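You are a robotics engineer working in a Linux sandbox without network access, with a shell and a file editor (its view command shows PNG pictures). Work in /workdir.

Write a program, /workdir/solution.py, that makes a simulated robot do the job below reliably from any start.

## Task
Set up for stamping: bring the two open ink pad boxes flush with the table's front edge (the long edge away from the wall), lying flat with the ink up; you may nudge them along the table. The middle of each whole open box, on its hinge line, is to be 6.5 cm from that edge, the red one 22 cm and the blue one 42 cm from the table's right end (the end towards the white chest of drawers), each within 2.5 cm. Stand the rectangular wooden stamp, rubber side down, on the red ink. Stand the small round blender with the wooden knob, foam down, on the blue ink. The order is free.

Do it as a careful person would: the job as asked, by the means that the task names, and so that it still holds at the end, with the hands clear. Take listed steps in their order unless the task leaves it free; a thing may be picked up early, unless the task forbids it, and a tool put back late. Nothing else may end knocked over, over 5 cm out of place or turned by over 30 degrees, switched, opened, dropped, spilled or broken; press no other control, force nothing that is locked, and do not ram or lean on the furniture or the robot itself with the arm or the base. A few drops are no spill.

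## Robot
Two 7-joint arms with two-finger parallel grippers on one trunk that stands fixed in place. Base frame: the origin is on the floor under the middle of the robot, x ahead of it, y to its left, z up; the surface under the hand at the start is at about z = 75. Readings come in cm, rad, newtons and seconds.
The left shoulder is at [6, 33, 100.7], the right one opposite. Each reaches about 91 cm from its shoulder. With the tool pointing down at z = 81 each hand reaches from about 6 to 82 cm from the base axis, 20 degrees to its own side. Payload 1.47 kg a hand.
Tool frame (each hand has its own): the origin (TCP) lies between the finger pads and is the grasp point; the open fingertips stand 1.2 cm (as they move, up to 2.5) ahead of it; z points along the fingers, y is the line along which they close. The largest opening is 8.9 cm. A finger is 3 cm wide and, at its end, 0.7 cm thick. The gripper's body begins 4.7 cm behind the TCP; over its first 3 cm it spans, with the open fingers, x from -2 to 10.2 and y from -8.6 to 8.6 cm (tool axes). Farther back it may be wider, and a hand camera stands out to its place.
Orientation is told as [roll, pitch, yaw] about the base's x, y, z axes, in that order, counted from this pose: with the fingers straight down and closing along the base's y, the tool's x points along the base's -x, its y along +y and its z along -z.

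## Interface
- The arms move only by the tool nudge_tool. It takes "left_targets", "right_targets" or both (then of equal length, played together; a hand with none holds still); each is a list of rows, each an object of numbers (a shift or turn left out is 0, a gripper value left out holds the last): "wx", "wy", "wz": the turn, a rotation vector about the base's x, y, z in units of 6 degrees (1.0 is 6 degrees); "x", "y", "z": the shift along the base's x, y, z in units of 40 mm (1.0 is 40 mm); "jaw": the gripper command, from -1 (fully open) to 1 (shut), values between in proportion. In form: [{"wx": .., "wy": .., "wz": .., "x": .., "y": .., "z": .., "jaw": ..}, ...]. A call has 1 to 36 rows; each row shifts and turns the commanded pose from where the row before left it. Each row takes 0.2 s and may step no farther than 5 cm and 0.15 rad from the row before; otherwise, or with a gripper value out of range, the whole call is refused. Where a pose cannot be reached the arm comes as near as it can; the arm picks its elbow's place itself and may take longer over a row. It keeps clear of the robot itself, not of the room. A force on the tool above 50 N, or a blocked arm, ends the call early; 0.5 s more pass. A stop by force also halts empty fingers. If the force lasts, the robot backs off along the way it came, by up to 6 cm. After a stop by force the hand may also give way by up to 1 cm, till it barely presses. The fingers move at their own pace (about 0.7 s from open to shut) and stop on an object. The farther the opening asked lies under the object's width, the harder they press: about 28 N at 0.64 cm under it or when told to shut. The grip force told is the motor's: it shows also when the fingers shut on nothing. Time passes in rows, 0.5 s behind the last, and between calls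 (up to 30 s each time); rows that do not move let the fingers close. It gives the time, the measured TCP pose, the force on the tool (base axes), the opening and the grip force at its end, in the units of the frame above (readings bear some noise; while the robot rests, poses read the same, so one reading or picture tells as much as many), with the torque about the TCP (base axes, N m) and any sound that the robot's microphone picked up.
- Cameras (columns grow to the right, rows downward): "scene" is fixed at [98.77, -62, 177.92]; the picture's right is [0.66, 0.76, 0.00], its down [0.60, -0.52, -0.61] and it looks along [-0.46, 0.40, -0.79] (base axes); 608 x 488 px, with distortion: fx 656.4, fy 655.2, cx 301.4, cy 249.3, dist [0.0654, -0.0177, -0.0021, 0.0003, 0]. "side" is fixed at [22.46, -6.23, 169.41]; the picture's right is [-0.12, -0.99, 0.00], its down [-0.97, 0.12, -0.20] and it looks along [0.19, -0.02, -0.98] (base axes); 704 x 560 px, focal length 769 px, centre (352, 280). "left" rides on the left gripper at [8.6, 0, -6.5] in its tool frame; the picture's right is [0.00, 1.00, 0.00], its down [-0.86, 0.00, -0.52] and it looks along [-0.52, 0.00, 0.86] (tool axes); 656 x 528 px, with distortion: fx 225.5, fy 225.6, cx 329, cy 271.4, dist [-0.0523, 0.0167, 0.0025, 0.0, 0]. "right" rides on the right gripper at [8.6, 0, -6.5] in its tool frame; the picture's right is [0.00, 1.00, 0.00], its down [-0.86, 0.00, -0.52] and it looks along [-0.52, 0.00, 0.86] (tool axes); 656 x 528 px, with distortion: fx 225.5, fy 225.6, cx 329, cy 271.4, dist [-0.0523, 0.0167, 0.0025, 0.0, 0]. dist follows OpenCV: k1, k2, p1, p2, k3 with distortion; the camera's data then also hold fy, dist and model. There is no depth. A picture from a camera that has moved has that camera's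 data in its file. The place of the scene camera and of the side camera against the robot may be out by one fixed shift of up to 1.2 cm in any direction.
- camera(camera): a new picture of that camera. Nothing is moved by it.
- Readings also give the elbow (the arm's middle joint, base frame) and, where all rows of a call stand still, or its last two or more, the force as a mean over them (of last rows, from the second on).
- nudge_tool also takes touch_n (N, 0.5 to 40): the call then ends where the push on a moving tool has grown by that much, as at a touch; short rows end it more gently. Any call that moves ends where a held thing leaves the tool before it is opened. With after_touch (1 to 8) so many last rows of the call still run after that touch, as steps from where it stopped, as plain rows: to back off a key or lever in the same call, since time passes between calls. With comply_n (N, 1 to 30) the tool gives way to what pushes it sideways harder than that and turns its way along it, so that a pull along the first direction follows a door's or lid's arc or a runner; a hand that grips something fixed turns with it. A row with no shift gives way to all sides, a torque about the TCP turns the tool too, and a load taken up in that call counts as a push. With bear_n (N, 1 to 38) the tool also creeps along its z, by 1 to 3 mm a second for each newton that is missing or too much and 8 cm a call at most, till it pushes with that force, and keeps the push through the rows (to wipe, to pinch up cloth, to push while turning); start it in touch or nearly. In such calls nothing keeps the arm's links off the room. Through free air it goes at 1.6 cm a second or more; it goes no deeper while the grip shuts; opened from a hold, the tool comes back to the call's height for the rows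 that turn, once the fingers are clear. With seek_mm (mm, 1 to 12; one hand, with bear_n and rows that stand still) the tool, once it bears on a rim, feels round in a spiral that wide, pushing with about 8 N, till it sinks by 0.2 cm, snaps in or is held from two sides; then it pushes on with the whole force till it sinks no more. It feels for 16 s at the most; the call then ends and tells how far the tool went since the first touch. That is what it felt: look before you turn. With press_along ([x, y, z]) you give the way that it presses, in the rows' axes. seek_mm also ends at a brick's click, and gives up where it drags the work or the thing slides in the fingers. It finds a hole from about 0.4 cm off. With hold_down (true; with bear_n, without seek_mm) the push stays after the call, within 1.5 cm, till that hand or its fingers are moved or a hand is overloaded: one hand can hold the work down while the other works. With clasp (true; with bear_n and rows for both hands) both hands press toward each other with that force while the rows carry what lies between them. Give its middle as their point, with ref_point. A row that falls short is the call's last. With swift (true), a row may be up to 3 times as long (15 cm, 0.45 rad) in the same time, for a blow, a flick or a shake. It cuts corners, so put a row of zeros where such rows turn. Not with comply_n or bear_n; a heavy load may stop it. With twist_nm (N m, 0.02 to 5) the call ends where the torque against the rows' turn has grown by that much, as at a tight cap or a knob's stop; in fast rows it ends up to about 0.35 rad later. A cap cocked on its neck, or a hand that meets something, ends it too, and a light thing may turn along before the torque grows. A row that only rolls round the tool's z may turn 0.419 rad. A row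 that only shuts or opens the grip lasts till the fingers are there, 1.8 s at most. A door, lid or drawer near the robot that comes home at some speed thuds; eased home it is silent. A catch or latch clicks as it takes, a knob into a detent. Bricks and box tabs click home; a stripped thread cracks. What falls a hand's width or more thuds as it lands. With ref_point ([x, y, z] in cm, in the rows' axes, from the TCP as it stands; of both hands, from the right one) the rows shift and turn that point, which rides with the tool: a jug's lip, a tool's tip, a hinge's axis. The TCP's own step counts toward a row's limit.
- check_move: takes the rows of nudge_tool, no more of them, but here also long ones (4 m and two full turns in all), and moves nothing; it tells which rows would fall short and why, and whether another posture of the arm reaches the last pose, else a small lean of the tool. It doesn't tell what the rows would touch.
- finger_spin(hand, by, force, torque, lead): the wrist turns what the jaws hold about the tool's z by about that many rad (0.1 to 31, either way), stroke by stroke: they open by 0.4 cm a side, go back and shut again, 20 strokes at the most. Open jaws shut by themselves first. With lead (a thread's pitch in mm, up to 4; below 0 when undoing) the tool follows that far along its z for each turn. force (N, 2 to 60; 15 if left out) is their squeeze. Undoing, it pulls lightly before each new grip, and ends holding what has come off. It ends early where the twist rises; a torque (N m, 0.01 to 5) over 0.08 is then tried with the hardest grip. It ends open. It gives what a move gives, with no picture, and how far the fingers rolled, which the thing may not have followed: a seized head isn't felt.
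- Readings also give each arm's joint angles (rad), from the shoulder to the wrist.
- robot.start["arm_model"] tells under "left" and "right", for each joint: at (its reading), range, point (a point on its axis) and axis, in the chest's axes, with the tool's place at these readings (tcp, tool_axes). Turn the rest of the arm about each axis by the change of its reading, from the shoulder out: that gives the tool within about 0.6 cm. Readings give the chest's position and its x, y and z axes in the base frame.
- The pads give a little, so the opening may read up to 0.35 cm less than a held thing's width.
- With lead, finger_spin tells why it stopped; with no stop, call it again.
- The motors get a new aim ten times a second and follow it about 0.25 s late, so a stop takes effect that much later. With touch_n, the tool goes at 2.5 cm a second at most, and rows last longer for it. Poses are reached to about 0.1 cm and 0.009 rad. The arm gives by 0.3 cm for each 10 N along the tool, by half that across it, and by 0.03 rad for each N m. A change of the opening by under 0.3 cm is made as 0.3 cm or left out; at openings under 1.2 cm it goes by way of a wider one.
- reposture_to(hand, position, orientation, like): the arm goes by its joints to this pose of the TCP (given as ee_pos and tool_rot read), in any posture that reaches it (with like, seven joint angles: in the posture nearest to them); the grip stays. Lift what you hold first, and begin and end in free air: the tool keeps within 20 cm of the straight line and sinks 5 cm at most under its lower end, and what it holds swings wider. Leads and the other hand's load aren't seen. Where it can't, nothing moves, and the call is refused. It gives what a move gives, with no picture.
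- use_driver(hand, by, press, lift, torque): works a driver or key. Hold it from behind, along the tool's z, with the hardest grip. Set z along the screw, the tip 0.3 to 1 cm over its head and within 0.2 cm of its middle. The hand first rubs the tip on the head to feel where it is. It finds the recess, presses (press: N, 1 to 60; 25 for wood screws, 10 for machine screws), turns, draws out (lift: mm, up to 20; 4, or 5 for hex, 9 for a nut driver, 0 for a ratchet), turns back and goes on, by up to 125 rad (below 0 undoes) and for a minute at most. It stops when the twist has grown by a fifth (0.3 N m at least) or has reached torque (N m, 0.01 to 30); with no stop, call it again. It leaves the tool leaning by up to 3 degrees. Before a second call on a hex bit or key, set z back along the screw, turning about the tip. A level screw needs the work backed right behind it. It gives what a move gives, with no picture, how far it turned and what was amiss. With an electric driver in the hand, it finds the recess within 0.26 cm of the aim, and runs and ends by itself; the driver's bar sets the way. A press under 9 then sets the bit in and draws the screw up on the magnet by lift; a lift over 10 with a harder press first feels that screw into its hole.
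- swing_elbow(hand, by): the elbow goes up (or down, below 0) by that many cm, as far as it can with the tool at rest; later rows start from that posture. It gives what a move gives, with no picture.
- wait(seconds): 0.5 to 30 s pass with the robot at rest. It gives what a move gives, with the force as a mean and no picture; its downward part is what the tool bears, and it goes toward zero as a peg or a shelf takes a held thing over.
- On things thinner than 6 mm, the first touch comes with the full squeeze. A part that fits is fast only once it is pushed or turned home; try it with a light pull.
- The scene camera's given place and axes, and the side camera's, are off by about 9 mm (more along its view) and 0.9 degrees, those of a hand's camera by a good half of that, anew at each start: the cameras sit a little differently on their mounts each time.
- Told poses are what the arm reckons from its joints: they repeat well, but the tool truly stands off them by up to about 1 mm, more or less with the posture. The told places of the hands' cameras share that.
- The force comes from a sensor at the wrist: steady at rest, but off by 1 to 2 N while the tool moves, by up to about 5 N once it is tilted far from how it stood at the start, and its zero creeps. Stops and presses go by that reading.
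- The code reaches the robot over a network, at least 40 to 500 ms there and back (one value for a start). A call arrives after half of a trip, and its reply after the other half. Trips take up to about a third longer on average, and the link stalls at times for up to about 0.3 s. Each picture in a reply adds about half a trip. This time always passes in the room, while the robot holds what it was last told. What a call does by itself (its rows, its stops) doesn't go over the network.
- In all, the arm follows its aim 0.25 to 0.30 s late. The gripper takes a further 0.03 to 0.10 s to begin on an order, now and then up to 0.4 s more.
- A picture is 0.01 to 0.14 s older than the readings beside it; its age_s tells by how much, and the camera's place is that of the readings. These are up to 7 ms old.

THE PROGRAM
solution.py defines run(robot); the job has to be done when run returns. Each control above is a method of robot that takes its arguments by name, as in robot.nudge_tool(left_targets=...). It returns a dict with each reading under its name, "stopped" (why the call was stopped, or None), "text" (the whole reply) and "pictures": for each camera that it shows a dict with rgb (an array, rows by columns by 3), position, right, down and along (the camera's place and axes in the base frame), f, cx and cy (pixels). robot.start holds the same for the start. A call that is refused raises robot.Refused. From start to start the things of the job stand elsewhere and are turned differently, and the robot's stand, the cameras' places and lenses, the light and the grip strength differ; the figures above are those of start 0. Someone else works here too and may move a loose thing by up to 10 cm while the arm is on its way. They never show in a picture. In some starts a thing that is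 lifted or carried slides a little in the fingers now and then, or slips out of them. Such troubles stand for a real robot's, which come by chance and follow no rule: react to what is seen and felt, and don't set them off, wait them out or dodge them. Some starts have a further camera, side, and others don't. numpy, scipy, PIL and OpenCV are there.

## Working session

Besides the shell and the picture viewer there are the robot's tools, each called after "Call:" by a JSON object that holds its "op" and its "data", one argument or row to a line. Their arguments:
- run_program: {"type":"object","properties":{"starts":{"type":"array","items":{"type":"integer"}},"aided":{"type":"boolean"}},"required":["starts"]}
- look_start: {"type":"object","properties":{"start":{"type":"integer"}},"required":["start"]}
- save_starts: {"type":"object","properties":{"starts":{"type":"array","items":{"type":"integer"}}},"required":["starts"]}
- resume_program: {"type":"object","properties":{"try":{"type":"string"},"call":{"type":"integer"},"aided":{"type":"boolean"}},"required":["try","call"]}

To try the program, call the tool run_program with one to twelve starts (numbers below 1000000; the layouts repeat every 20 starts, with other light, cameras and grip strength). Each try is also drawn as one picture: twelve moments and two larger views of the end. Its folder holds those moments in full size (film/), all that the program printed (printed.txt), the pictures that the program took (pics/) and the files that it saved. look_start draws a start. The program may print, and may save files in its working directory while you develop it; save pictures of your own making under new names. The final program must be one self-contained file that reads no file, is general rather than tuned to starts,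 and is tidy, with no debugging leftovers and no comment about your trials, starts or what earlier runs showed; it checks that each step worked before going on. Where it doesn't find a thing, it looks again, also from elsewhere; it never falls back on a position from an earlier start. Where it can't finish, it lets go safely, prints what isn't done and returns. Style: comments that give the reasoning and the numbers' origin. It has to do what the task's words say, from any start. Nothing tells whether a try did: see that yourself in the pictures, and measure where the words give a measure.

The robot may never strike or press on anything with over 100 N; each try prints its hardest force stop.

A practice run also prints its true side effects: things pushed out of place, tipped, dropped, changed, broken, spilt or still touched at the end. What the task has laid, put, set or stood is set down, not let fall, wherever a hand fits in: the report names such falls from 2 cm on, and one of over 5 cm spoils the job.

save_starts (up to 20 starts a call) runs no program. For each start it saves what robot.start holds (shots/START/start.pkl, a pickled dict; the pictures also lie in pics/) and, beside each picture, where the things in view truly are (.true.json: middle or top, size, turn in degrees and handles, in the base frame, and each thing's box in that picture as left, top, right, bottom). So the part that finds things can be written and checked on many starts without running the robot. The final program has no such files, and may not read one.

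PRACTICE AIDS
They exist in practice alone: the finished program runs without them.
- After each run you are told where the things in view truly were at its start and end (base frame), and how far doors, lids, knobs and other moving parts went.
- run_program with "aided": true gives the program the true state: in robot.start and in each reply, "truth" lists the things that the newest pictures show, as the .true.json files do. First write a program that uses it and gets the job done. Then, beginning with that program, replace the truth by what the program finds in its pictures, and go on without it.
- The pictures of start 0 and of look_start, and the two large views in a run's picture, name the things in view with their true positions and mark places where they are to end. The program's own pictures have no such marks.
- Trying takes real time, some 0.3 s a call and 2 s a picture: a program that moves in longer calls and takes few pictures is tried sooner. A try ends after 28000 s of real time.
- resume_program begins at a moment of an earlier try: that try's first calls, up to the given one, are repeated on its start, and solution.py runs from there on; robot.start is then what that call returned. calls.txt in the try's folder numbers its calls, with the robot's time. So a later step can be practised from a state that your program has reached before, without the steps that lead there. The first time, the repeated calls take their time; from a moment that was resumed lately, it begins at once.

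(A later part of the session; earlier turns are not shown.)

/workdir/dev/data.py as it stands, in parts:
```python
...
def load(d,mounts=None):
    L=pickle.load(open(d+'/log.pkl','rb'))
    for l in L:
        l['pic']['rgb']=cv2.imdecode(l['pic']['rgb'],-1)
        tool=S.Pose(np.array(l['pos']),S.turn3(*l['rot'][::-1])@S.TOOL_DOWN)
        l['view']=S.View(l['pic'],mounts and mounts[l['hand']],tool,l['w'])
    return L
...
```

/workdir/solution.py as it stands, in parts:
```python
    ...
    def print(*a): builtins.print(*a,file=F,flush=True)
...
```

```bash
cd /workdir; ls; wc -l src/*.py dev/*.py; cat src/a_head.py
```

```text
aided_v1.py
dev
pics
runs
shots
solution.py
src
start0
summ.py
v
  152 src/a_head.py
  443 src/b_see.py
   21 dev/data.py
  112 dev/p1.py
   43 dev/p2.py
   78 dev/p3.py
   25 dev/t1.py
   20 dev/t2.py
   16 dev/t3.py
   24 dev/t4.py
   32 dev/t5.py
   33 dev/t6.py
   32 dev/t7.py
 1031 total
"""Set up for stamping: two open ink boxes to the table's front edge, a tool on each ink.

The hand cameras are first calibrated on the two ink rectangles; the same pictures give the
table's corner. From then on the program repeats "look, do the next thing that is missing,
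look again", so a thing that someone has moved, or that has slipped, is found and done anew.

A box is too wide to be gripped whole, but its ink tray fits between the fingers, with one
finger standing in the lid. Held like that it is slid along the table.

Units: cm, rad, N. Places are in the base frame unless a comment says otherwise.
"""
from dataclasses import dataclass

import cv2
import numpy as np
from scipy.optimize import least_squares
from scipy.spatial.transform import Rotation

# ---- The job ----
INK_OF = {"stamp": "red", "blender": "blue"}
FROM_RIGHT_END = {"red": 22.0, "blue": 42.0}
# The hinge is to be 6.5 from the edge; the box's front is exactly flush at 7.2. Aim between.
FROM_FRONT_EDGE = 6.85

# ---- The things (measured sizes) ----
TABLE_Z = 75.0                       # from the robot's description; set-downs go by touch
BOX_SIZE = np.array([14.4, 11.0])    # open box: across the hinge, along the hinge
BOX_HEIGHT = 1.6
INK_Z = TABLE_Z + 1.4
LID_Z = TABLE_Z + 0.3                # floor of the open lid
INK_SIZE = np.array([6.15, 9.9])     # the coloured face, out to its rounded edge
INK_FLAT = np.array([5.8, 9.6])      # the flat part of it
INK_TO_HINGE = 3.6
TRAY_WIDTH = 7.6                     # the tray and the lid's wall next to it
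INK_TO_TRAY = 0.2                    # middle of that width, from the ink's middle
STAMP_SIZE = np.array([5.8, 3.2, 2.4])
BLENDER_RADIUS = 1.65
BLENDER_HEIGHT = 6.1
KNOB_WIDTH = 2.35
KNOB_AT = 5.0                        # height of the knob's widest part
# The blender's wood as three convex parts (disc, neck, knob), each a list of (radius, height).
BLENDER_PROFILE = (((1.6, 0.7), (1.65, 1.15), (0.65, 1.7)),
                   ((0.65, 1.7), (0.62, 2.9)),
                   ((0.62, 2.9), (1.2, 5.0), (1.1, 5.75), (0.2, 6.1)))

# ---- The robot (from its description) ----
SIDE = {"left": 1, "right": -1}
TOOL_DOWN = np.diag([-1.0, 1.0, -1.0])
FULL_OPENING = 8.9


# ======================================================================================
# Geometry
# ======================================================================================

def heading(angle):
    return np.array([np.cos(angle), np.sin(angle)])


def turn2(angle):
    return np.column_stack([heading(angle), heading(angle + np.pi / 2)])


def turn3(yaw, pitch=0.0, roll=0.0):
    return Rotation.from_euler("xyz", [roll, pitch, yaw]).as_matrix()


def wrap(angle, period=2 * np.pi):
    return (angle + period / 2) % period - period / 2


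def grid(xs, ys, z):
    x, y = np.meshgrid(xs, ys, indexing="ij")
    return np.stack([x, y, np.full(x.shape, z)], axis=-1)


def tip_reach(opening):
    """How far the fingertips stand ahead of the TCP. They swing on 5.5 cm links, which
    gives the described 1.2 cm when open and 2.5 cm when nearly shut."""
    return np.sqrt(5.5 ** 2 - (opening / 2 - 0.9) ** 2) - 3.0


@dataclass
class Rect:
    """A footprint on the table."""
    middle: np.ndarray
    yaw: float
    size: np.ndarray

    def gap(self, other):
        """Free space between two footprints along the best separating axis; < 0: overlap."""
        mine, theirs = turn2(self.yaw), turn2(other.yaw)
        axes = np.hstack([mine, theirs])
        reach = (np.abs(axes.T @ mine) @ self.size + np.abs(axes.T @ theirs) @ other.size) / 2
        return float(np.max(np.abs((other.middle - self.middle) @ axes) - reach))

    def outside(self, points):
        """How far points lie outside the nearest side; < 0: inside."""
        local = (points - self.middle) @ turn2(self.yaw)
        return np.max(np.abs(local) - np.asarray(self.size) / 2, axis=-1)


@dataclass
class Pose:
    """A box: the middle of its ink, x toward the lid. A tool: the middle of its working
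    face, z toward its top, x along the stamp's length."""
    place: np.ndarray
    axes: np.ndarray

    @property
    def xy(self):
        return self.place[:2]

    @property
    def yaw(self):
        return float(np.arctan2(self.axes[1, 0], self.axes[0, 0]))

    @property
    def lean(self):
        return float(np.arccos(np.clip(self.axes[2, 2], -1, 1)))

    def at(self, points):
        return self.place + np.asarray(points, float) @ self.axes.T

    def times(self, inner):
        return Pose(self.at(inner.place), self.axes @ inner.axes)

    def inverse(self):
        return Pose(-self.place @ self.axes, self.axes.T)


def flat_pose(xy, z, yaw):
    return Pose(np.array([xy[0], xy[1], z], float), turn3(yaw))


def climb(score, start, steps, halvings=5):
    """Pattern search. The picture scores have no usable gradient, but one broad peak."""
    best, steps = np.array(start, float), np.array(steps, float)
    top = score(best)
    for _ in range(halvings):
        for _ in range(10):
            before = top
            for step in np.vstack([np.diag(steps), -np.diag(steps)]):
                value = score(best + step)
                if value > top:
                    top, best = value, best + step
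            if top == before:
                break
        steps /= 2
    return best, top
```

```bash
cd /workdir; cat src/b_see.py
```

```text
# ======================================================================================
# Pictures
# ======================================================================================

class View:
    """One picture with its camera. `mount` is the camera's error (shift and rotation vector,
    in its own axes); `tool` and `opening` tell where the gripper hides the picture."""

    def __init__(self, picture, mount=None, tool=None, opening=None):
        self.rgb = np.asarray(picture["rgb"])
        axes = np.column_stack([picture[key] for key in ("right", "down", "along")])
        self.told = Pose(np.array(picture["position"], float),
                         Rotation.from_matrix(axes).as_matrix())
        self.matrix = np.array([[picture["f"], 0, picture["cx"]],
                                [0, picture.get("fy", picture["f"]), picture["cy"]],
                                [0, 0, 1]], float)
        self.dist = np.array(picture.get("dist", np.zeros(5)), float)
        self.tool, self.opening = tool, opening
        # Ratios of the channels don't change in a shadow, so they tell materials apart.
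        self.smooth = cv2.GaussianBlur(self.rgb.astype(np.float32), (0, 0), 0.8)
        red, green, blue = np.moveaxis(np.log(self.smooth + 4), 2, 0)
        self.yellow, self.redness = (red + green) / 2 - blue, red - green
        self.bright = np.log(self.rgb.astype(np.float32).mean(axis=2) + 4)
        self.set_mount(np.zeros(6) if mount is None else mount)

    def mounted(self, mount):
        return self.told.times(Pose(mount[:3], Rotation.from_rotvec(mount[3:]).as_matrix()))

    def set_mount(self, mount):
        self.camera = self.mounted(mount)
        self.free = np.ones(self.rgb.shape[:2], np.uint8)
        if self.tool is not None:
            self.hide_gripper()

    def hide_gripper(self):
        """Mask the fingers (3 cm wide, spreading toward their links) and the body."""
        half, tip = self.opening / 2 - 0.15, tip_reach(self.opening) + 0.25
        outline = ((half, tip), (half + 1.3, tip), (half + 4.5, -2.5), (9.5, -4.7), (half, -4.7))
        parts = [[(x, side * y, z) for x in (-1.8, 1.8) for y, z in outline] for side in (-1, 1)]
        parts.append([(x, y, z) for x in (-3, 3) for y in (-9.5, 9.5) for z in (-4.3, -7)])
        mix = np.linspace(0, 1, 8)[:, None, None, None]
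        for corners in map(np.array, parts):
            # Points along every chord, since the lens bends straight edges.
            points = (corners[:, None] * mix + corners[None] * (1 - mix)).reshape(-1, 3)
            pixels = self.project(self.tool.at(points))
            pixels = pixels[pixels[:, 0] > -5e3].astype(np.int32)
            if len(pixels):
                cv2.fillConvexPoly(self.free, cv2.convexHull(pixels), 0)

    def project(self, points):
        """Pixels of points; far outside the picture for what is behind or beside the lens."""
        local = (np.asarray(points, float) - self.camera.place) @ self.camera.axes
        depth = np.maximum(local[..., 2], 0.1)
        x, y = local[..., 0] / depth, local[..., 1] / depth
        k1, k2, p1, p2, k3 = self.dist
        r2 = x * x + y * y
        gain = 1 + r2 * (k1 + r2 * (k2 + r2 * k3))
        bent = np.stack([x * gain + 2 * p1 * x * y + p2 * (r2 + 2 * x * x),
                         y * gain + 2 * p2 * x * y + p1 * (r2 + 2 * y * y)], axis=-1)
        pixels = bent * np.diag(self.matrix)[:2] + self.matrix[:2, 2]
        pixels[(local[..., 2] < 0.5) | (r2 > 4)] = -1e4
        return pixels

    def rays(self, pixels):
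        pixels = np.asarray(pixels, float).reshape(-1, 1, 2)
        flat = cv2.undistortPoints(pixels, self.matrix, self.dist).reshape(-1, 2)
        return np.column_stack([flat, np.ones(len(flat))])

    def land(self, rays, z, camera=None):
        """Where rays meet the level z."""
        camera = camera or self.camera
        way = rays @ camera.axes.T
        length = (z - camera.place[2]) / np.minimum(way[:, 2], -1e-3)
        return camera.xy + way[:, :2] * length[:, None]

    def relevel(self, xy, z_from, z_to):
        """The place at level z_to that lies on the same line of sight as xy at z_from."""
        eye = self.camera.place
        return eye[:2] + (xy - eye[:2]) * (eye[2] - z_to) / (eye[2] - z_from)

    def sample(self, image, points):
        """An image's values at a 2-D array of points, and which of them are in view."""
        pixels = self.project(points).astype(np.float32)
        return (cv2.remap(image, pixels, None, cv2.INTER_LINEAR),
                cv2.remap(self.free, pixels, None, cv2.INTER_NEAREST) > 0)

    def steep(self, points):
        """True within 60 degrees of straight down; flatter sight is too coarse to measure."""
        way = np.asarray(points) - self.camera.place
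        return np.hypot(way[..., 0], way[..., 1]) < -1.73 * way[..., 2]

    def shows(self, point, radius):
        """Whether a thing of this radius at this point would be in plain view."""
        points = point + grid((-radius, 0, radius), (-radius, 0, radius), 0.0)
        return bool(np.all(self.sample(self.bright, points)[1] & self.steep(points)))

    def balance(self, table_points):
        """Take the camera's colour cast out: make the bare table's hue zero."""
        yellow, seen = self.sample(self.yellow, table_points)
        redness, _ = self.sample(self.redness, table_points)
        if seen.sum() < 30:
            return False
        self.yellow = self.yellow - np.median(yellow[seen])
        self.redness = self.redness - np.median(redness[seen])
        return True


# ---- Ink boxes ----

@dataclass
class InkSight:
    rect: Rect
    rays: np.ndarray        # toward the ink's outline, for the calibration


def find_ink(view, colour):
    """The ink of one colour: a strongly coloured rectangle of the right size, or None."""
    red, green, blue = np.moveaxis(view.smooth, 2, 0)
    if colour == "red":     # wood and kraft card are reddish too, but hold far more green
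        strength = red - np.maximum(green, blue)
        mask = (strength > 0.4 * red) & (strength > 15) & (green - blue < 0.25 * (red - blue))
    else:
        strength = blue - red
        mask = (strength > 0.25 * blue) & (strength > 12) & (blue > 1.08 * green)
    mask = cv2.morphologyEx(mask.astype(np.uint8), cv2.MORPH_OPEN, np.ones((3, 3)))
    _, labels, stats, middles = cv2.connectedComponentsWithStats(mask)
    blobs = [i for i in np.argsort(-stats[:, 4]) if i > 0 and stats[i, 4] >= 30]
    if not blobs:
        return None
    places = view.land(view.rays(middles[blobs]), INK_Z)
    for place in places[:6]:
        # A tool on the ink can cut it in two in the picture, so near blobs count as one.
        parts = np.array(blobs)[np.linalg.norm(places - place, axis=1) < 9]
        sight = fit_ink(view, strength, np.isin(labels, parts).astype(np.uint8))
        if sight:
            return sight
    return None


def fit_ink(view, strength, mask):
    """Fit the ink's rectangle to the line where its colour has fallen to half."""
    x, y, w, h = cv2.boundingRect(mask)
    left, top = max(x - 6, 0), max(y - 6, 0)
    window = np.s_[top:y + h + 6, left:x + w + 6]
    near = strength[window] * cv2.dilate(mask[window], np.ones((5, 5)))
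    fine = cv2.resize(near, None, fx=4, fy=4, interpolation=cv2.INTER_CUBIC)
    inked = (fine > np.median(strength[mask > 0]) / 2).astype(np.uint8)
    outline = np.vstack(cv2.findContours(inked, cv2.RETR_EXTERNAL, cv2.CHAIN_APPROX_NONE)[0])[:, 0]
    pixels = (outline[::max(1, len(outline) // 240)] + 0.5) / 4 - 0.5 + (left, top)
    rays = view.rays(pixels)
    points = view.land(rays, INK_Z)
    middle, size, degrees = cv2.minAreaRect(points.astype(np.float32))
    yaw = np.radians(degrees) + (np.pi / 2 if size[0] > size[1] else 0)
    rough = Rect(np.array(middle), wrap(yaw, np.pi), np.sort(size))
    if np.any(np.abs(rough.size / INK_SIZE - 1) > 0.2):
        return None
    # Drop the outline along the gripper, the picture's border and a tool on the ink.
    clear = cv2.erode(view.free, np.ones((5, 5)), borderValue=0)
    column, row = np.clip(np.round(pixels).astype(int), 0, np.array(clear.shape[::-1]) - 1).T
    keep = (clear[row, column] > 0) & (rough.outside(points) > -0.45)
    if keep.sum() < 40:
        return None
    fit = least_squares(lambda p: Rect(p[:2], p[2], INK_SIZE * p[3]).outside(points[keep]),
                        [*rough.middle, rough.yaw, 1.0], loss="soft_l1", f_scale=0.05)
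    rect = Rect(fit.x[:2], fit.x[2], INK_SIZE * fit.x[3])
    # All four sides must show, and be straight, or the middle is not pinned down.
    local = (points[keep] - rect.middle) @ turn2(rect.yaw)
    on_side = np.abs(np.hstack([local, -local]) - np.tile(rect.size / 2, 2)) < 0.3
    if on_side.sum(axis=0).min() < 6 or np.median(np.abs(fit.fun)) > 0.15:
        return None
    return InkSight(rect, rays[keep])


def box_pose(view, ink):
    """The box's pose from its ink. The lid, grey where the table is brown, gives the way round."""
    def grey(yaw):
        lid = flat_pose(ink.middle, LID_Z, yaw).at(grid(np.linspace(5.5, 9.5, 6),
                                                        np.linspace(-4, 4, 9), 0.0))
        yellow, seen = view.sample(view.yellow, lid)
        return np.mean(yellow[seen] < -0.12) if seen.sum() > 20 else None
    behind, before = grey(ink.yaw), grey(ink.yaw + np.pi)
    turned = behind is not None and before is not None and behind < 0.1 and before > 0.8
    return flat_pose(ink.middle, INK_Z, ink.yaw + np.pi * turned)


def calibrate(sightings):
    """Find the hand cameras' mount errors that make all pictures agree on where the inks are.
    sightings: (hand, view, landmark, InkSight). Returns the mounts and the worst misfit (cm)."""
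    hands = sorted({hand for hand, _, _, _ in sightings})
    marks = {mark: [*ink.rect.middle, ink.rect.yaw] for _, _, mark, ink in sightings}
    names = list(marks)
    spread = np.tile([0.5] * 3 + [0.01] * 3, len(hands))    # described: 5 mm, half a degree

    def misfits(x):
        mounts = x[:len(spread)].reshape(-1, 6)
        inks = x[len(spread):-2].reshape(-1, 3)
        for hand, view, mark, ink in sightings:
            pose = inks[names.index(mark)]
            points = view.land(ink.rays, INK_Z, view.mounted(mounts[hands.index(hand)]))
            yield Rect(pose[:2], pose[2], x[-2:]).outside(points)

    def residuals(x):
        # An outline counts as 8 measures (4 corners), each good to 0.05 cm. Its size is
        # left 0.1 cm of play, since blur moves the half-colour line.
        return np.concatenate([m * np.sqrt(8 / len(m)) / 0.05 for m in misfits(x)]
                              + [x[:len(spread)] / spread, (x[-2:] - INK_SIZE) / 0.1])

    x = np.concatenate([np.zeros(len(spread)), *marks.values(), INK_SIZE])
    x = least_squares(residuals, x, x_scale="jac").x
    x = least_squares(residuals, x, x_scale="jac", loss="soft_l1", f_scale=0.5).x
    worst = max(np.mean(np.abs(m)) for m in misfits(x))
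    return dict(zip(hands, x[:len(spread)].reshape(-1, 6))), worst


# ---- Table ----

class Table:
    """The table's front right corner. In its frame x runs in from the front edge and y along
    that edge from the right end."""

    def __init__(self, corner, yaw):
        self.corner, self.yaw = corner, yaw

    def to_base(self, local):
        return self.corner + np.asarray(local, float) @ turn2(self.yaw).T

    def to_local(self, xy):
        return (xy - self.corner) @ turn2(self.yaw)

    def margin(self, xy):
        """How far in from the nearer of the two edges."""
        return np.min(self.to_local(xy), axis=-1)


def bare_map(views, points):
    """For each point at table level: how many views show the table's own hue there, and how
    many show the point at all. The floor is 0.1 yellower, grey furniture as much less."""
    bare, seen = np.zeros((2, *points.shape[:2]), np.float32)
    for view in views:
        yellow, visible = view.sample(view.yellow, points)
        visible &= view.steep(points)
        bare += np.exp(-(yellow / 0.075) ** 2) * visible
        seen += visible
    return bare, seen


def find_table(views, inks):
    """The two straight lines, in front of the inks and to their right, at which the table's
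    hue ends. Merging views at table level keeps those sharp and smears all on the floor."""
    origin, cell = np.min(inks, axis=0), 0.2
    xs, ys = np.arange(-35, 30, cell), np.arange(-50, 40, cell)
    bare, seen = bare_map(views, grid(xs + origin[0], ys + origin[1], TABLE_Z))

    def strongest_rise(bare, seen, places, limit):
        count = seen.sum(axis=1)
        rise = np.convolve(bare.sum(axis=1) / (count + 30), [0.2] * 5 + [0] + [-0.2] * 5, "same")
        covered = np.convolve(count > 30, np.ones(13), "same") == 13
        rise *= covered & (places < limit)
        return rise.max(), places[rise.argmax()]

    def turned(degrees):
        warp = cv2.getRotationMatrix2D((-ys[0] / cell, -xs[0] / cell), -degrees, 1)
        return [cv2.warpAffine(image, warp, image.shape[::-1]) for image in (bare, seen)]

    def front_edge(degrees):
        return strongest_rise(*[image[:, ys > -10] for image in turned(degrees)], xs, 0)

    degrees = max(np.arange(-20, 20.1, 0.25), key=lambda d: front_edge(d)[0])
    front_rise, front = front_edge(degrees)
    rows = (xs > front + 1) & (xs < front + 30)
    end_rise, end = strongest_rise(*[image[rows].T for image in turned(degrees)], ys, -4)
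    if min(front_rise, end_rise) < 0.18:    # grain and joints in the top stay under 0.1
        return None
    return Table(origin + turn2(np.radians(degrees)) @ (front, end), np.radians(degrees))


# ---- Stamp, by the print on its top ----

def print_pattern(u, v):
    """Darkness of the print: a word of 3.75 x 1.15 cm, half ink, in a frame of 4.8 x 2.15."""
    word = np.maximum(np.abs(u) - 1.87, np.abs(v) - 0.58)
    frame = np.maximum(np.abs(u) - 2.4, np.abs(v) - 1.08)
    return 0.5 * np.clip(0.5 - word / 0.15, 0, 1) + 0.3 * np.exp(-(frame / 0.1) ** 2)


FACE = grid(np.linspace(-2.7, 2.7, 55), np.linspace(-1.4, 1.4, 29), STAMP_SIZE[2])
FACE_PRINT = print_pattern(FACE[..., 0], FACE[..., 1])
FACE_BARE = FACE_PRINT < 0.05
WORD_ROWS = np.abs(FACE[:, 0, 0]) < 1.75


def print_match(view, pose):
    """Correlation of the stamp's top, at this pose, with its print; 0 if it is hidden."""
    bright, seen = view.sample(view.bright, pose.at(FACE))
    if seen.mean() < 0.6:
        return 0.0
    # Smear the single letters into a bar, then take out shadows that cross the face.
    weight = seen.astype(np.float32)
    bright[WORD_ROWS] = (cv2.blur((bright * weight)[WORD_ROWS], (1, 7))
                         / (cv2.blur(weight[WORD_ROWS], (1, 7)) + 1e-6))
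    bare = weight * FACE_BARE.astype(np.float32)
    light = cv2.GaussianBlur(bright * bare, (0, 0), 6) / (cv2.GaussianBlur(bare, (0, 0), 6) + 1e-6)
    dark, model = (light - bright)[seen], FACE_PRINT[seen]
    dark, model = dark - dark.mean(), model - model.mean()
    # The 0.04 stands for grain, so that a faint likeness in plain wood scores low.
    return float(np.mean(dark * model) / (np.hypot(dark.std(), 0.04) * model.std()))


def find_stamp(view, table, support):
    """The stamp standing on its rubber, as (match, pose), or None. Its wood is hardly
    yellower than the table, so the print is searched for and the hue only confirms it."""
    cell, top = 0.15, TABLE_Z + STAMP_SIZE[2]
    reach = min(1.73 * (view.camera.place[2] - top), 40)
    steps = np.arange(-reach, reach, cell)
    points = grid(steps + view.camera.place[0], steps + view.camera.place[1], top)
    bright, seen = view.sample(view.bright, points)
    yellow, _ = view.sample(view.yellow, points)
    disc = cv2.getStructuringElement(cv2.MORPH_ELLIPSE, (11, 11))    # wider than the word
    dark = np.minimum(cv2.morphologyEx(bright, cv2.MORPH_BLACKHAT, disc), 0.6) * seen
    hue = cv2.blur(np.clip(yellow, -0.1, 0.4), (15, 15))
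    allowed = seen & view.steep(points) & (hue > 0.02) & (table.margin(points[..., :2]) > -4)
    patch = grid(np.arange(-21, 22) * cell, np.arange(-21, 22) * cell, 0.0)[..., :2]
    yaws, responses = np.arange(0, np.pi, np.pi / 16), []
    for yaw in yaws:
        u, v = np.moveaxis(patch @ turn2(yaw), 2, 0)
        face = (np.abs(u) < 2.75) & (np.abs(v) < 1.45)
        kernel = print_pattern(u, v)
        kernel = (kernel - kernel[face].mean()) * face
        responses.append(cv2.filter2D(dark, -1, kernel.astype(np.float32)))
    response, turn = np.max(responses, axis=0) * allowed, np.argmax(responses, axis=0)

    found = []
    for _ in range(3):
        row, column = np.unravel_index(response.argmax(), response.shape)
        if response[row, column] <= 0:
            break
        response[max(row - 20, 0):row + 20, max(column - 20, 0):column + 20] = 0
        peak = points[row, column, :2]
        z = support(view.relevel(peak, top, INK_Z + STAMP_SIZE[2]), peak)
        start = [*view.relevel(peak, top, z + STAMP_SIZE[2]), yaws[turn[row, column]]]
        best, match = climb(lambda p: print_match(view, flat_pose(p, z, p[2])),
                            start, (0.25, 0.25, 0.08), 4)
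        pose = flat_pose(best, z, best[2])
        wood = pose.at(FACE)[FACE_BARE][None]
        hue, visible = view.sample(view.yellow, wood)
        if match > 0.55 and 0.02 < np.median(hue[visible]) < 0.3:
            found.append((match, pose))
    return max(found, key=lambda item: item[0], default=None)


# ---- Blender, by its outline ----

BLENDER_PARTS = [np.array([(*(radius * heading(a)), height) for radius, height in part
                           for a in np.arange(16) * np.pi / 8]) for part in BLENDER_PROFILE]


def wood_evidence(view, table, threshold):
    """Per pixel: +1 for wood, -1 for anything else, 0 where that can't be told, which is
    behind the gripper and where the wooden floor lies behind."""
    core = (view.yellow > threshold) & (view.redness < 0.27) & (view.smooth[..., 0] > 25)
    core = cv2.morphologyEx(core.astype(np.uint8), cv2.MORPH_OPEN, np.ones((3, 3)))
    # The outline lies half way between the wood's hue and its background's; against the
    # blue ink that is far below the threshold.
    half_way = np.minimum(threshold, threshold + cv2.erode(view.yellow, np.ones((7, 7))) / 2 + 0.03)
    evidence = np.clip((view.yellow - half_way) / 0.04, -1, 1)
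    evidence[(cv2.dilate(core, np.ones((5, 5))) == 0) | (view.redness > 0.35)] = -1
    height, width = core.shape
    pixels = np.stack(np.meshgrid(np.arange(0, width, 2), np.arange(0, height, 2)), axis=-1) + 0.5
    margin = table.margin(view.land(view.rays(pixels), TABLE_Z)).reshape(pixels.shape[:2])
    on_table = cv2.resize(margin.astype(np.float32), (width, height)) > 0.4
    evidence[(evidence > 0) & ~on_table] = 0
    return evidence * view.free


class Outline:
    """Compares a thing's outline with the wood in a window of the picture around a point."""
    SIZE = 180       # pixels; enlarged, so that the fit is finer than the picture's own
    RADIUS = 6.5     # cm; holds either tool however it lies

    def __init__(self, view, evidence, parts, point):
        self.view, self.parts = view, parts
        self.middle = view.project(point[None])[0]
        depth = (point - view.camera.place) @ view.camera.axes[:, 2]
        self.zoom = self.SIZE / 2 / min(view.matrix[0, 0] * self.RADIUS / max(depth, 1), 160)
        self.per_cm = self.zoom * view.matrix[0, 0] / max(depth, 1)
        warp = np.column_stack([np.eye(2) * self.zoom, self.SIZE / 2 - self.zoom * self.middle])
        self.evidence, self.yellow = (cv2.warpAffine(image, warp, (self.SIZE, self.SIZE))
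                                      for image in (evidence, view.yellow))

    def draw(self, pose):
        mask = np.zeros((self.SIZE, self.SIZE), np.uint8)
        pixels = self.view.project(pose.at(np.vstack(self.parts)))
        pixels = np.clip((pixels - self.middle) * self.zoom + self.SIZE / 2, -999, 999)
        ends = np.cumsum([len(part) for part in self.parts])[:-1]
        for part in np.split((pixels * 16).astype(np.int32), ends):
            cv2.fillConvexPoly(mask, cv2.convexHull(part), 1, cv2.LINE_8, 4)
        return mask

    def gain(self, pose):
        """Wood covered less other things covered, in cm^2."""
        mask = self.draw(pose)
        return cv2.mean(self.evidence, mask)[0] * cv2.countNonZero(mask) / self.per_cm ** 2

    def match(self, pose, least_seen=0.6):
        """1 if the outline is full of wood and there is none around it."""
        mask = self.draw(pose)
        away = cv2.distanceTransform(1 - mask, cv2.DIST_L2, 3) / self.per_cm
        inside, around = self.evidence[mask > 0], self.evidence[(away > 0.2) & (away < 0.9)]
        if len(inside) < 50 or np.abs(inside).mean() < least_seen:
            return 0.0
        if np.median(self.yellow[mask > 0]) > 0.39:    # kraft card is 0.45, the wood 0.1 to 0.35
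            return 0.0
        return float(np.maximum(inside, 0).sum() / (np.abs(inside).sum() + np.maximum(around, 0).sum()))


def wood_blobs(view, evidence):
    """Rays toward the patches of wood that have about a tool's size."""
    _, _, stats, middles = cv2.connectedComponentsWithStats((evidence > 0).astype(np.uint8))
    for area, middle in zip(stats[1:, 4], middles[1:]):
        if area < 40:
            continue
        ray = view.rays(middle)
        point = np.append(view.land(ray, TABLE_Z + 2)[0], TABLE_Z + 2)
        distance = np.linalg.norm(point - view.camera.place)
        size = area * (distance / view.matrix[0, 0]) ** 2 / np.linalg.norm(ray) ** 3    # cm^2
        if 4 < size < 35 and view.steep(point):
            yield ray


def find_blender(view, table, support):
    """The blender standing on its foam, as (match, pose), or None."""
    evidence = wood_evidence(view, table, 0.115)    # its wood is 0.2 to 0.3 above the table
    found = []
    for ray in wood_blobs(view, evidence):
        z = support(view.land(ray, INK_Z + 3)[0], view.land(ray, TABLE_Z + 3)[0])
        xy = view.land(ray, z + 3)[0]
        outline = Outline(view, evidence, BLENDER_PARTS, np.append(xy, z + 3))
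        xy, _ = climb(lambda p: outline.gain(flat_pose(p, z, 0)), xy, (0.6, 0.6))
        pose = flat_pose(xy, z, 0)
        found.append((outline.match(pose), pose))
    return max((item for item in found if item[0] > 0.72), key=lambda item: item[0], default=None)
```

```bash
cd /workdir; cat dev/data.py dev/t7.py; cat aided_v1.py
```

```text
import pickle,glob,cv2,numpy as np,sys,types
def module(*names):
    m=types.ModuleType('sol'); sys.modules['sol']=m
    exec(compile(''.join(open(f).read() for f in sorted(glob.glob('/workdir/src/[a-d]_*.py'))),'sol','exec'),m.__dict__); return m
S=module()
def load(d,mounts=None):
    L=pickle.load(open(d+'/log.pkl','rb'))
    for l in L:
        l['pic']['rgb']=cv2.imdecode(l['pic']['rgb'],-1)
        tool=S.Pose(np.array(l['pos']),S.turn3(*l['rot'][::-1])@S.TOOL_DOWN)
        l['view']=S.View(l['pic'],mounts and mounts[l['hand']],tool,l['w'])
    return L
DIRS=sorted(glob.glob('/workdir/runs/00[34]_start*'))
np.set_printoptions(precision=2,suppress=True,linewidth=200)
def truth_world(l):
    T=l['truth']; tab=S.Table(np.array(T['right end of the table']['top'][:2])-(13,33),0.)
    inks=[np.array(T['ink '+c]['top'][:2]) for c in ('red','blue')]
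    pts=S.grid(np.arange(1,26,.5),np.arange(1,80,.5),75.); pts[...,:2]+=tab.corner; pts=pts.reshape(-1,3)
    for k in inks: pts=pts[(np.abs(pts[:,0]-k[0]-3.6)>8.5)|(np.abs(pts[:,1]-k[1])>7)]
    sup=lambda hi,lo:76.4 if any(abs(hi[0]-k[0])<3.6 and abs(hi[1]-k[1])<5.5 for k in inks) else 75.
    return tab,inks,pts[None],sup
from data import *
import time,collections
R=collections.defaultdict(list); miss=collections.Counter(); M={}; t0=time.time(); nv=0
for d in DIRS:
    L=load(d); C=[l for l in L if l['tag'].startswith('cal')]
    sg=[(l['hand'],l['view'],c,S.find_ink(l['view'],c)) for l in C for c in('red','blue')]
    M[d],worst=S.calibrate([s for s in sg if s[3]])
    for l in L:
        l['view'].set_mount(M[d][l['hand']]); assert l['view'].balance(truth_world(l)[2])
    tab,inks,_,_=truth_world(L[0]); t=S.find_table([l['view'] for l in C],inks)
    print(d[-7:],'%.2f'%worst,t and (t.to_local(tab.to_base((0,32)))-(0,32),np.degrees(t.yaw).round(2)))
    for l in L:
        if l['tag'] in('toolgrip','toolup','toolover','toolset'): continue
        v=l['view']; T=l['truth']; _,inks,_,sup=truth_world(l); nv+=1
        for name,key,f in(('stamp','wooden block stamp',S.find_stamp),('blender','foam ink blender',S.find_blender),('red','ink red',0),('blue','ink blue',0)):
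            tr=T[key]; c=np.array(tr.get('centre',tr.get('top')))
            if f: r=f(v,t,sup)
            else:
                r=S.find_ink(v,name); r=r and (1,S.box_pose(v,r.rect))
            if r is None:
                if v.shows(c,3.5 if f else 5.5) or (l['tag'][:4]==('tool' if f else 'none') or l['tag'][:3]==('none' if f else 'box')) and (l['hand']=='right')==(name in('stamp','red')): miss[name,l['tag'],l['hand']]+=1
                continue
            err=r[1].xy-c[:2]; dr=c[:2]-v.camera.xy; dr/=np.linalg.norm(dr)
            ye=0 if name=='blender' else abs(np.degrees(S.wrap(r[1].yaw-np.radians(tr['yaw']+(0 if f else 90)),np.pi if f else 2*np.pi)))
            if np.linalg.norm(err)>1 : print('  BAD',name,l['tag'],l['hand'],r[0],err)
            R[name,l['tag']].append((r[0],np.linalg.norm(err),err@dr,ye))
pickle.dump(M,open('mounts.pkl','wb'))
print((time.time()-t0)/nv)
for k in sorted(R):
    a=np.array(R[k])
    if k[0]!='blue': print(*k,len(a),'q %.2f/%.2f'%(a[:,0].min(),np.median(a[:,0])),'err %.2f/%.2f along %.2f yaw %.1f'%(np.median(a[:,1]),a[:,1].max(),np.median(a[:,2]),a[:,3].max()))
print(dict(miss))
import numpy as np, pickle, time
from scipy.spatial.transform import Rotation as Rot
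PI=np.pi
def tip(w): return 1.2+5.5*np.cos(np.arcsin((w/2-0.9)/5.5))-4.204
import builtins
def run(robot):
    F=open('dbg.txt','w')
    def print(*a): builtins.print(*a,file=F,flush=True)
    st=dict(robot.start); log=[]; W={}
    def absorb(truth):
        for t in truth:
            if t['name'] not in ('ink pad','punched card dot'): 
                old=W.get(t['name'])
                k='centre' if 'centre' in t else 'top'
                if old and 'yaw' in t and (np.linalg.norm(np.array(old[k])-t[k])>.25 or old.get('tilt')!=t.get('tilt')): print('   MOVED',t['name'],old[k],old['yaw'],'->',t[k],t['yaw'],t.get('tilt'))
                W[t['name']]=t
    absorb(st['truth'])
    def P(n): t=W[n]; return np.array(t.get('centre',t.get('top')))
    def upd(r):
        st.update({k:v for k,v in r.items() if k!='pictures'}); absorb(r.get('truth',[]))
        if r.get('stopped'): print('   STOP',r['stopped'])
    sg={'left':1,'right':-1}
    def yawof(h): return sg[h]*((sg[h]*st[h+'_tool_rot'][2])%(2*PI))
    def go(h,p,yaw,step=4.,jaw=None,**k):
        p0=np.array(st[h+'_ee_pos']); y0=yawof(h); r0=Rot.from_euler('xyz',st[h+'_tool_rot']); d=np.array(p)-p0
        n=int(max(1,np.ceil(np.linalg.norm(d)/step),np.ceil(abs(yaw-y0)/.14)))
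        rw=[]
        for i in range(n):
            r1=Rot.from_euler('z',y0+(yaw-y0)*(i+1)/n); rv=(r1*r0.inv()).as_rotvec(); r0=r1
            rw.append(dict(zip(('x','y','z','wx','wy','wz'),map(float,np.r_[d/n/4,np.degrees(rv)/6]))))
        if jaw is not None: rw[0]['jaw']=1-2*jaw/8.9
        rw+=[dict(x=0.)]*2
        for i in range(0,len(rw),36):
            r=robot.nudge_tool(**{h+'_targets':rw[i:i+36]},**k); upd(r)
            if r['stopped']: break
        e=np.linalg.norm(np.array(st[h+'_ee_pos'])-p)
        if e>.15 or k: print('   go',h,st[h+'_ee_pos'],np.round(p,2),'F',st[h+'_ft_force'],'w',st[h+'_gripper_width'],st[h+'_joint angles'] if e>.5 else '')
        return r
    def jaw(h,w):
        upd(robot.nudge_tool(**{h+'_targets':[dict(jaw=1-2*w/8.9),dict(x=0.),dict(x=0.)]})); print('   jaw',w,st[h+'_gripper_width'],st[h+'_gripper_force'],st[h+'_ft_force'])
    def shot(h,tag):
        r=robot.camera(camera=h); upd(r)
        log.append(dict(tag=tag,hand=h,pic=r['pictures'][h],pos=st[h+'_ee_pos'],rot=st[h+'_tool_rot'],w=st[h+'_gripper_width'],truth=dict(W),seen=[t['name'] for t in r['truth']]))
    def home(h):
        p=st[h+'_ee_pos']; go(h,[p[0],p[1],max(p[2],94)],yawof(h)); go(h,[40,42*sg[h],100],sg[h]*PI/2)
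    tab=P('right end of the table'); ex=tab[0]-13; ey=tab[1]-33
    for h in sg:
        upd(robot.reposture_to(hand=h,position=[40,42*sg[h],102],orientation=[0,0,sg[h]*PI/2],like=[-0.25,-0.35,0,2.25,0,1.25,-1.8]))
    for h,ink in (('right','ink red'),('left','ink blue')):
        p=P(ink)
        for i,(z,a) in enumerate(((98,.5),(94,1),(88,1.5))):
            go(h,[p[0],p[1],z],sg[h]*a*PI); shot(h,f'cal{i}')
        home(h)
    def hover(h,name,z,yaw,tag):
        for i in range(4):
            p=P(name); go(h,[p[0],p[1],z],yaw(),); shot(h,tag)
            if np.linalg.norm(P(name)[:2]-p[:2])<.3: break
        return P(name)
    for h,ink,dy in (('right','ink red',22),('left','ink blue',42)):
        print('BOX',ink)
        yw=lambda: sg[h]*PI/2+np.radians(W[ink]['yaw']+90)
        hover(h,ink,90,yw,'boxhigh')
        p=hover(h,ink,80,yw,'boxlow')
        go(h,[p[0]+.2,p[1],77.2],yw(),step=.3,touch_n=4); shot(h,'boxdown')
        if 0:
            go(h,[p[0]+.2,p[1],75.9],yw(),step=.08,touch_n=3); go(h,[p[0]+.2,p[1],77.2],yw())
        jaw(h,6.7); shot(h,'boxgrip')
        go(h,[ex+6.85-3.6+.2,p[1],77.25],sg[h]*PI/2,step=1.2); print('  F',st[h+'_ft_force'],st[h+'_gripper_width'])
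        go(h,[ex+6.85-3.6+.2,ey+dy,77.25],sg[h]*PI/2,step=1.2); shot(h,'boxend')
        jaw(h,8.9)
        go(h,[ex+6.85-3.6+.2,ey+dy,90],sg[h]*PI/2); shot(h,'boxcheck')
        print(' result',np.round(P(ink)-[ex+3.25,ey+dy,76.4],1),W[ink]['yaw'])
        home(h)
    for h,name,ink in (('right','wooden block stamp','ink red'),('left','foam ink blender','ink blue')):
        print('TOOL',name)
        if h=='right':
            yw=lambda: -(((-np.radians(W[name]['yaw']))-.6)%PI+.6); zg=78.1; wd=3.2; op=5.6
        else:
            yw=lambda: PI/2; zg=80.3; wd=2.1; op=5.6
        hover(h,name,92,yw,'toolhigh')
        p=hover(h,name,zg+4.5,yw,'toollow'); jaw(h,op)
        go(h,[p[0],p[1],zg],yw(),step=.5,touch_n=4); shot(h,'tooldown')
        jaw(h,wd-.7); shot(h,'toolgrip')
        go(h,[p[0],p[1],zg+2.6],yawof(h),step=1); shot(h,'toolup')
        q=P(ink); go(h,[q[0],q[1],zg+2.6],sg[h]*PI/2,step=2); print('   w',st[h+'_gripper_width'],st[h+'_ft_force']); shot(h,'toolover')
        go(h,[q[0],q[1],zg+1.0],sg[h]*PI/2,step=.08,touch_n=2.5); shot(h,'toolset')
        jaw(h,op)
        go(h,[q[0],q[1],90],sg[h]*PI/2,step=2); shot(h,'toolcheck')
        print(' result',P(name)-P(ink),W[name]['yaw'],W[name]['tilt'])
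        home(h)
    go('right',[ex+10,ey+28,96],-PI); shot('right','final'); home('right')
    go('left',[ex+10,ey+36,96],PI); shot('left','final'); home('left')
    for l in log: l['pic']['rgb']=__import__('cv2').imencode('.png',l['pic']['rgb'])[1]
    pickle.dump(log,open('log.pkl','wb'))
```

View /workdir/start0/pics/000_side.png

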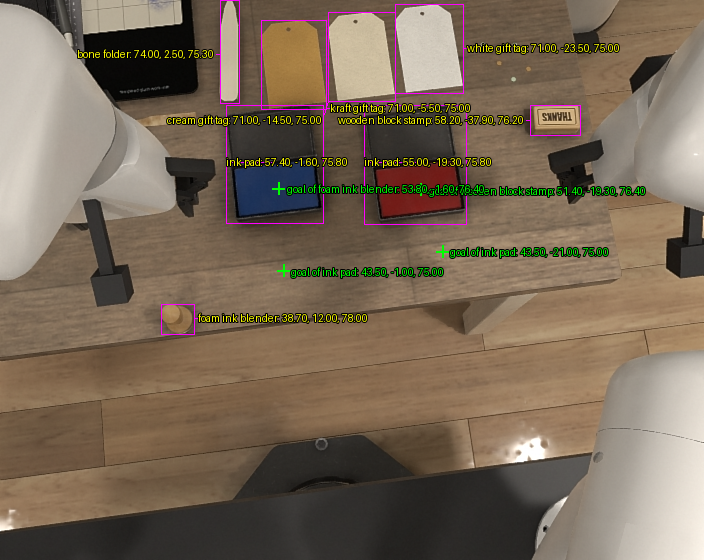

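```bash
cd /workdir; python3 -c "
import json,glob
for s in range(20):
    f=sorted(glob.glob(f'shots/{s}/pics/*scene*.true.json')+glob.glob(f'shots/{s}/*scene*.true.json'))
    t=json.load(open(f[0]))
    if isinstance(t,dict): t=t.get('things',t)
    d={x['name']:x for x in t}
    if s==0: print(list(d)); print(d['wooden block stamp']); print(d['foam ink blender'])
    def p(n):
        x=d.get(n)
        return None if x is None else [round(v) for v in x.get('centre',x.get('top'))[:2]]+[round(x.get('yaw',0))]
    print(s,p('right end of the table'),p('wooden block stamp'),p('ink red'),p('ink blue'),p('foam ink blender'))
"; nproc
```

```text
['ink pad', 'right end of the table', 'wooden block stamp', 'ink red', 'foam ink blender', 'ink blue', 'bone folder', 'kraft gift tag', 'white gift tag', 'cream gift tag']
{'name': 'wooden block stamp', 'centre': [58.2, -37.9, 76.2], 'size': [5.8, 3.2, 2.4], 'yaw': 84.0, 'tilt': 0, 'foot_top_z': [75.0, 77.4], 'box': [241, 373, 279, 409]}
{'name': 'foam ink blender', 'centre': [38.7, 12.0, 78.0], 'size': [3.3, 3.3, 6.1], 'yaw': 127.0, 'tilt': 0, 'foot_top_z': [75.0, 81.1], 'box': [379, 163, 395, 191]}
0 [50, -10, -90] [58, -38, 84] [51, -19, -90] [54, -2, -90] [39, 12, 127]
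1 [50, -10, -90] [52, -36, 34] [51, -17, -90] [54, -1, -90] [46, 16, 66]
2 [55, -10, -90] [63, -25, 80] [56, -15, -90] [56, 0, -90] [45, 20, -43]
3 [55, -5, -90] [56, -36, -106] [57, -13, -90] [55, 6, -90] [54, 18, 4]
4 [60, -10, -90] [61, -32, 17] [62, -20, -90] [64, -1, -90] [55, 14, 177]
5 [55, -5, -90] [55, -27, 89] [57, -12, -90] [56, 8, -90] [54, 17, -159]
6 [55, -10, -90] [61, -34, -16] [57, -20, -90] [58, -2, -90] [56, 14, 13]
7 [50, -5, -90] [55, -25, 24] [50, -13, -90] [50, 2, -90] [62, 19, -2]
8 [55, -10, -90] [63, -32, -157] [59, -19, -90] [56, 0, -90] [47, 14, -41]
9 [55, -5, -90] [60, -26, -46] [53, -14, -90] [57, 12, -90] [47, 21, 167]
10 [60, -5, -90] [67, -29, -166] [61, -14, -90] [60, 15, -90] [49, 25, -32]
11 [50, -10, -90] [49, -40, 93] [51, -24, -90] [50, -2, -90] [46, 14, 56]
12 [55, -5, -90] [61, -33, 108] [54, -19, -90] [59, -1, -90] [54, 21, 118]
13 [55, 0, -90] [55, -23, -126] [59, -11, -90] [56, 10, -90] [52, 23, -9]
14 [55, -5, -90] [61, -21, -24] [58, -11, -90] [57, 2, -90] [54, 24, -61]
15 [50, -5, -90] [50, -29, 147] [50, -10, -90] [52, 4, -90] [43, 18, -105]
16 [50, -10, -90] [49, -35, -37] [50, -16, -90] [50, 0, -90] [42, 19, 38]
17 [50, -5, -90] [53, -31, 140] [49, -14, -90] [52, 5, -90] [61, 24, -91]
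18 [55, -5, -90] [58, -30, -125] [55, -12, -90] [57, 3, -90] [64, 23, -157]
19 [55, 0, -90] [62, -28, -126] [57, -10, -90] [56, 12, -90] [58, 24, -158]
2
```

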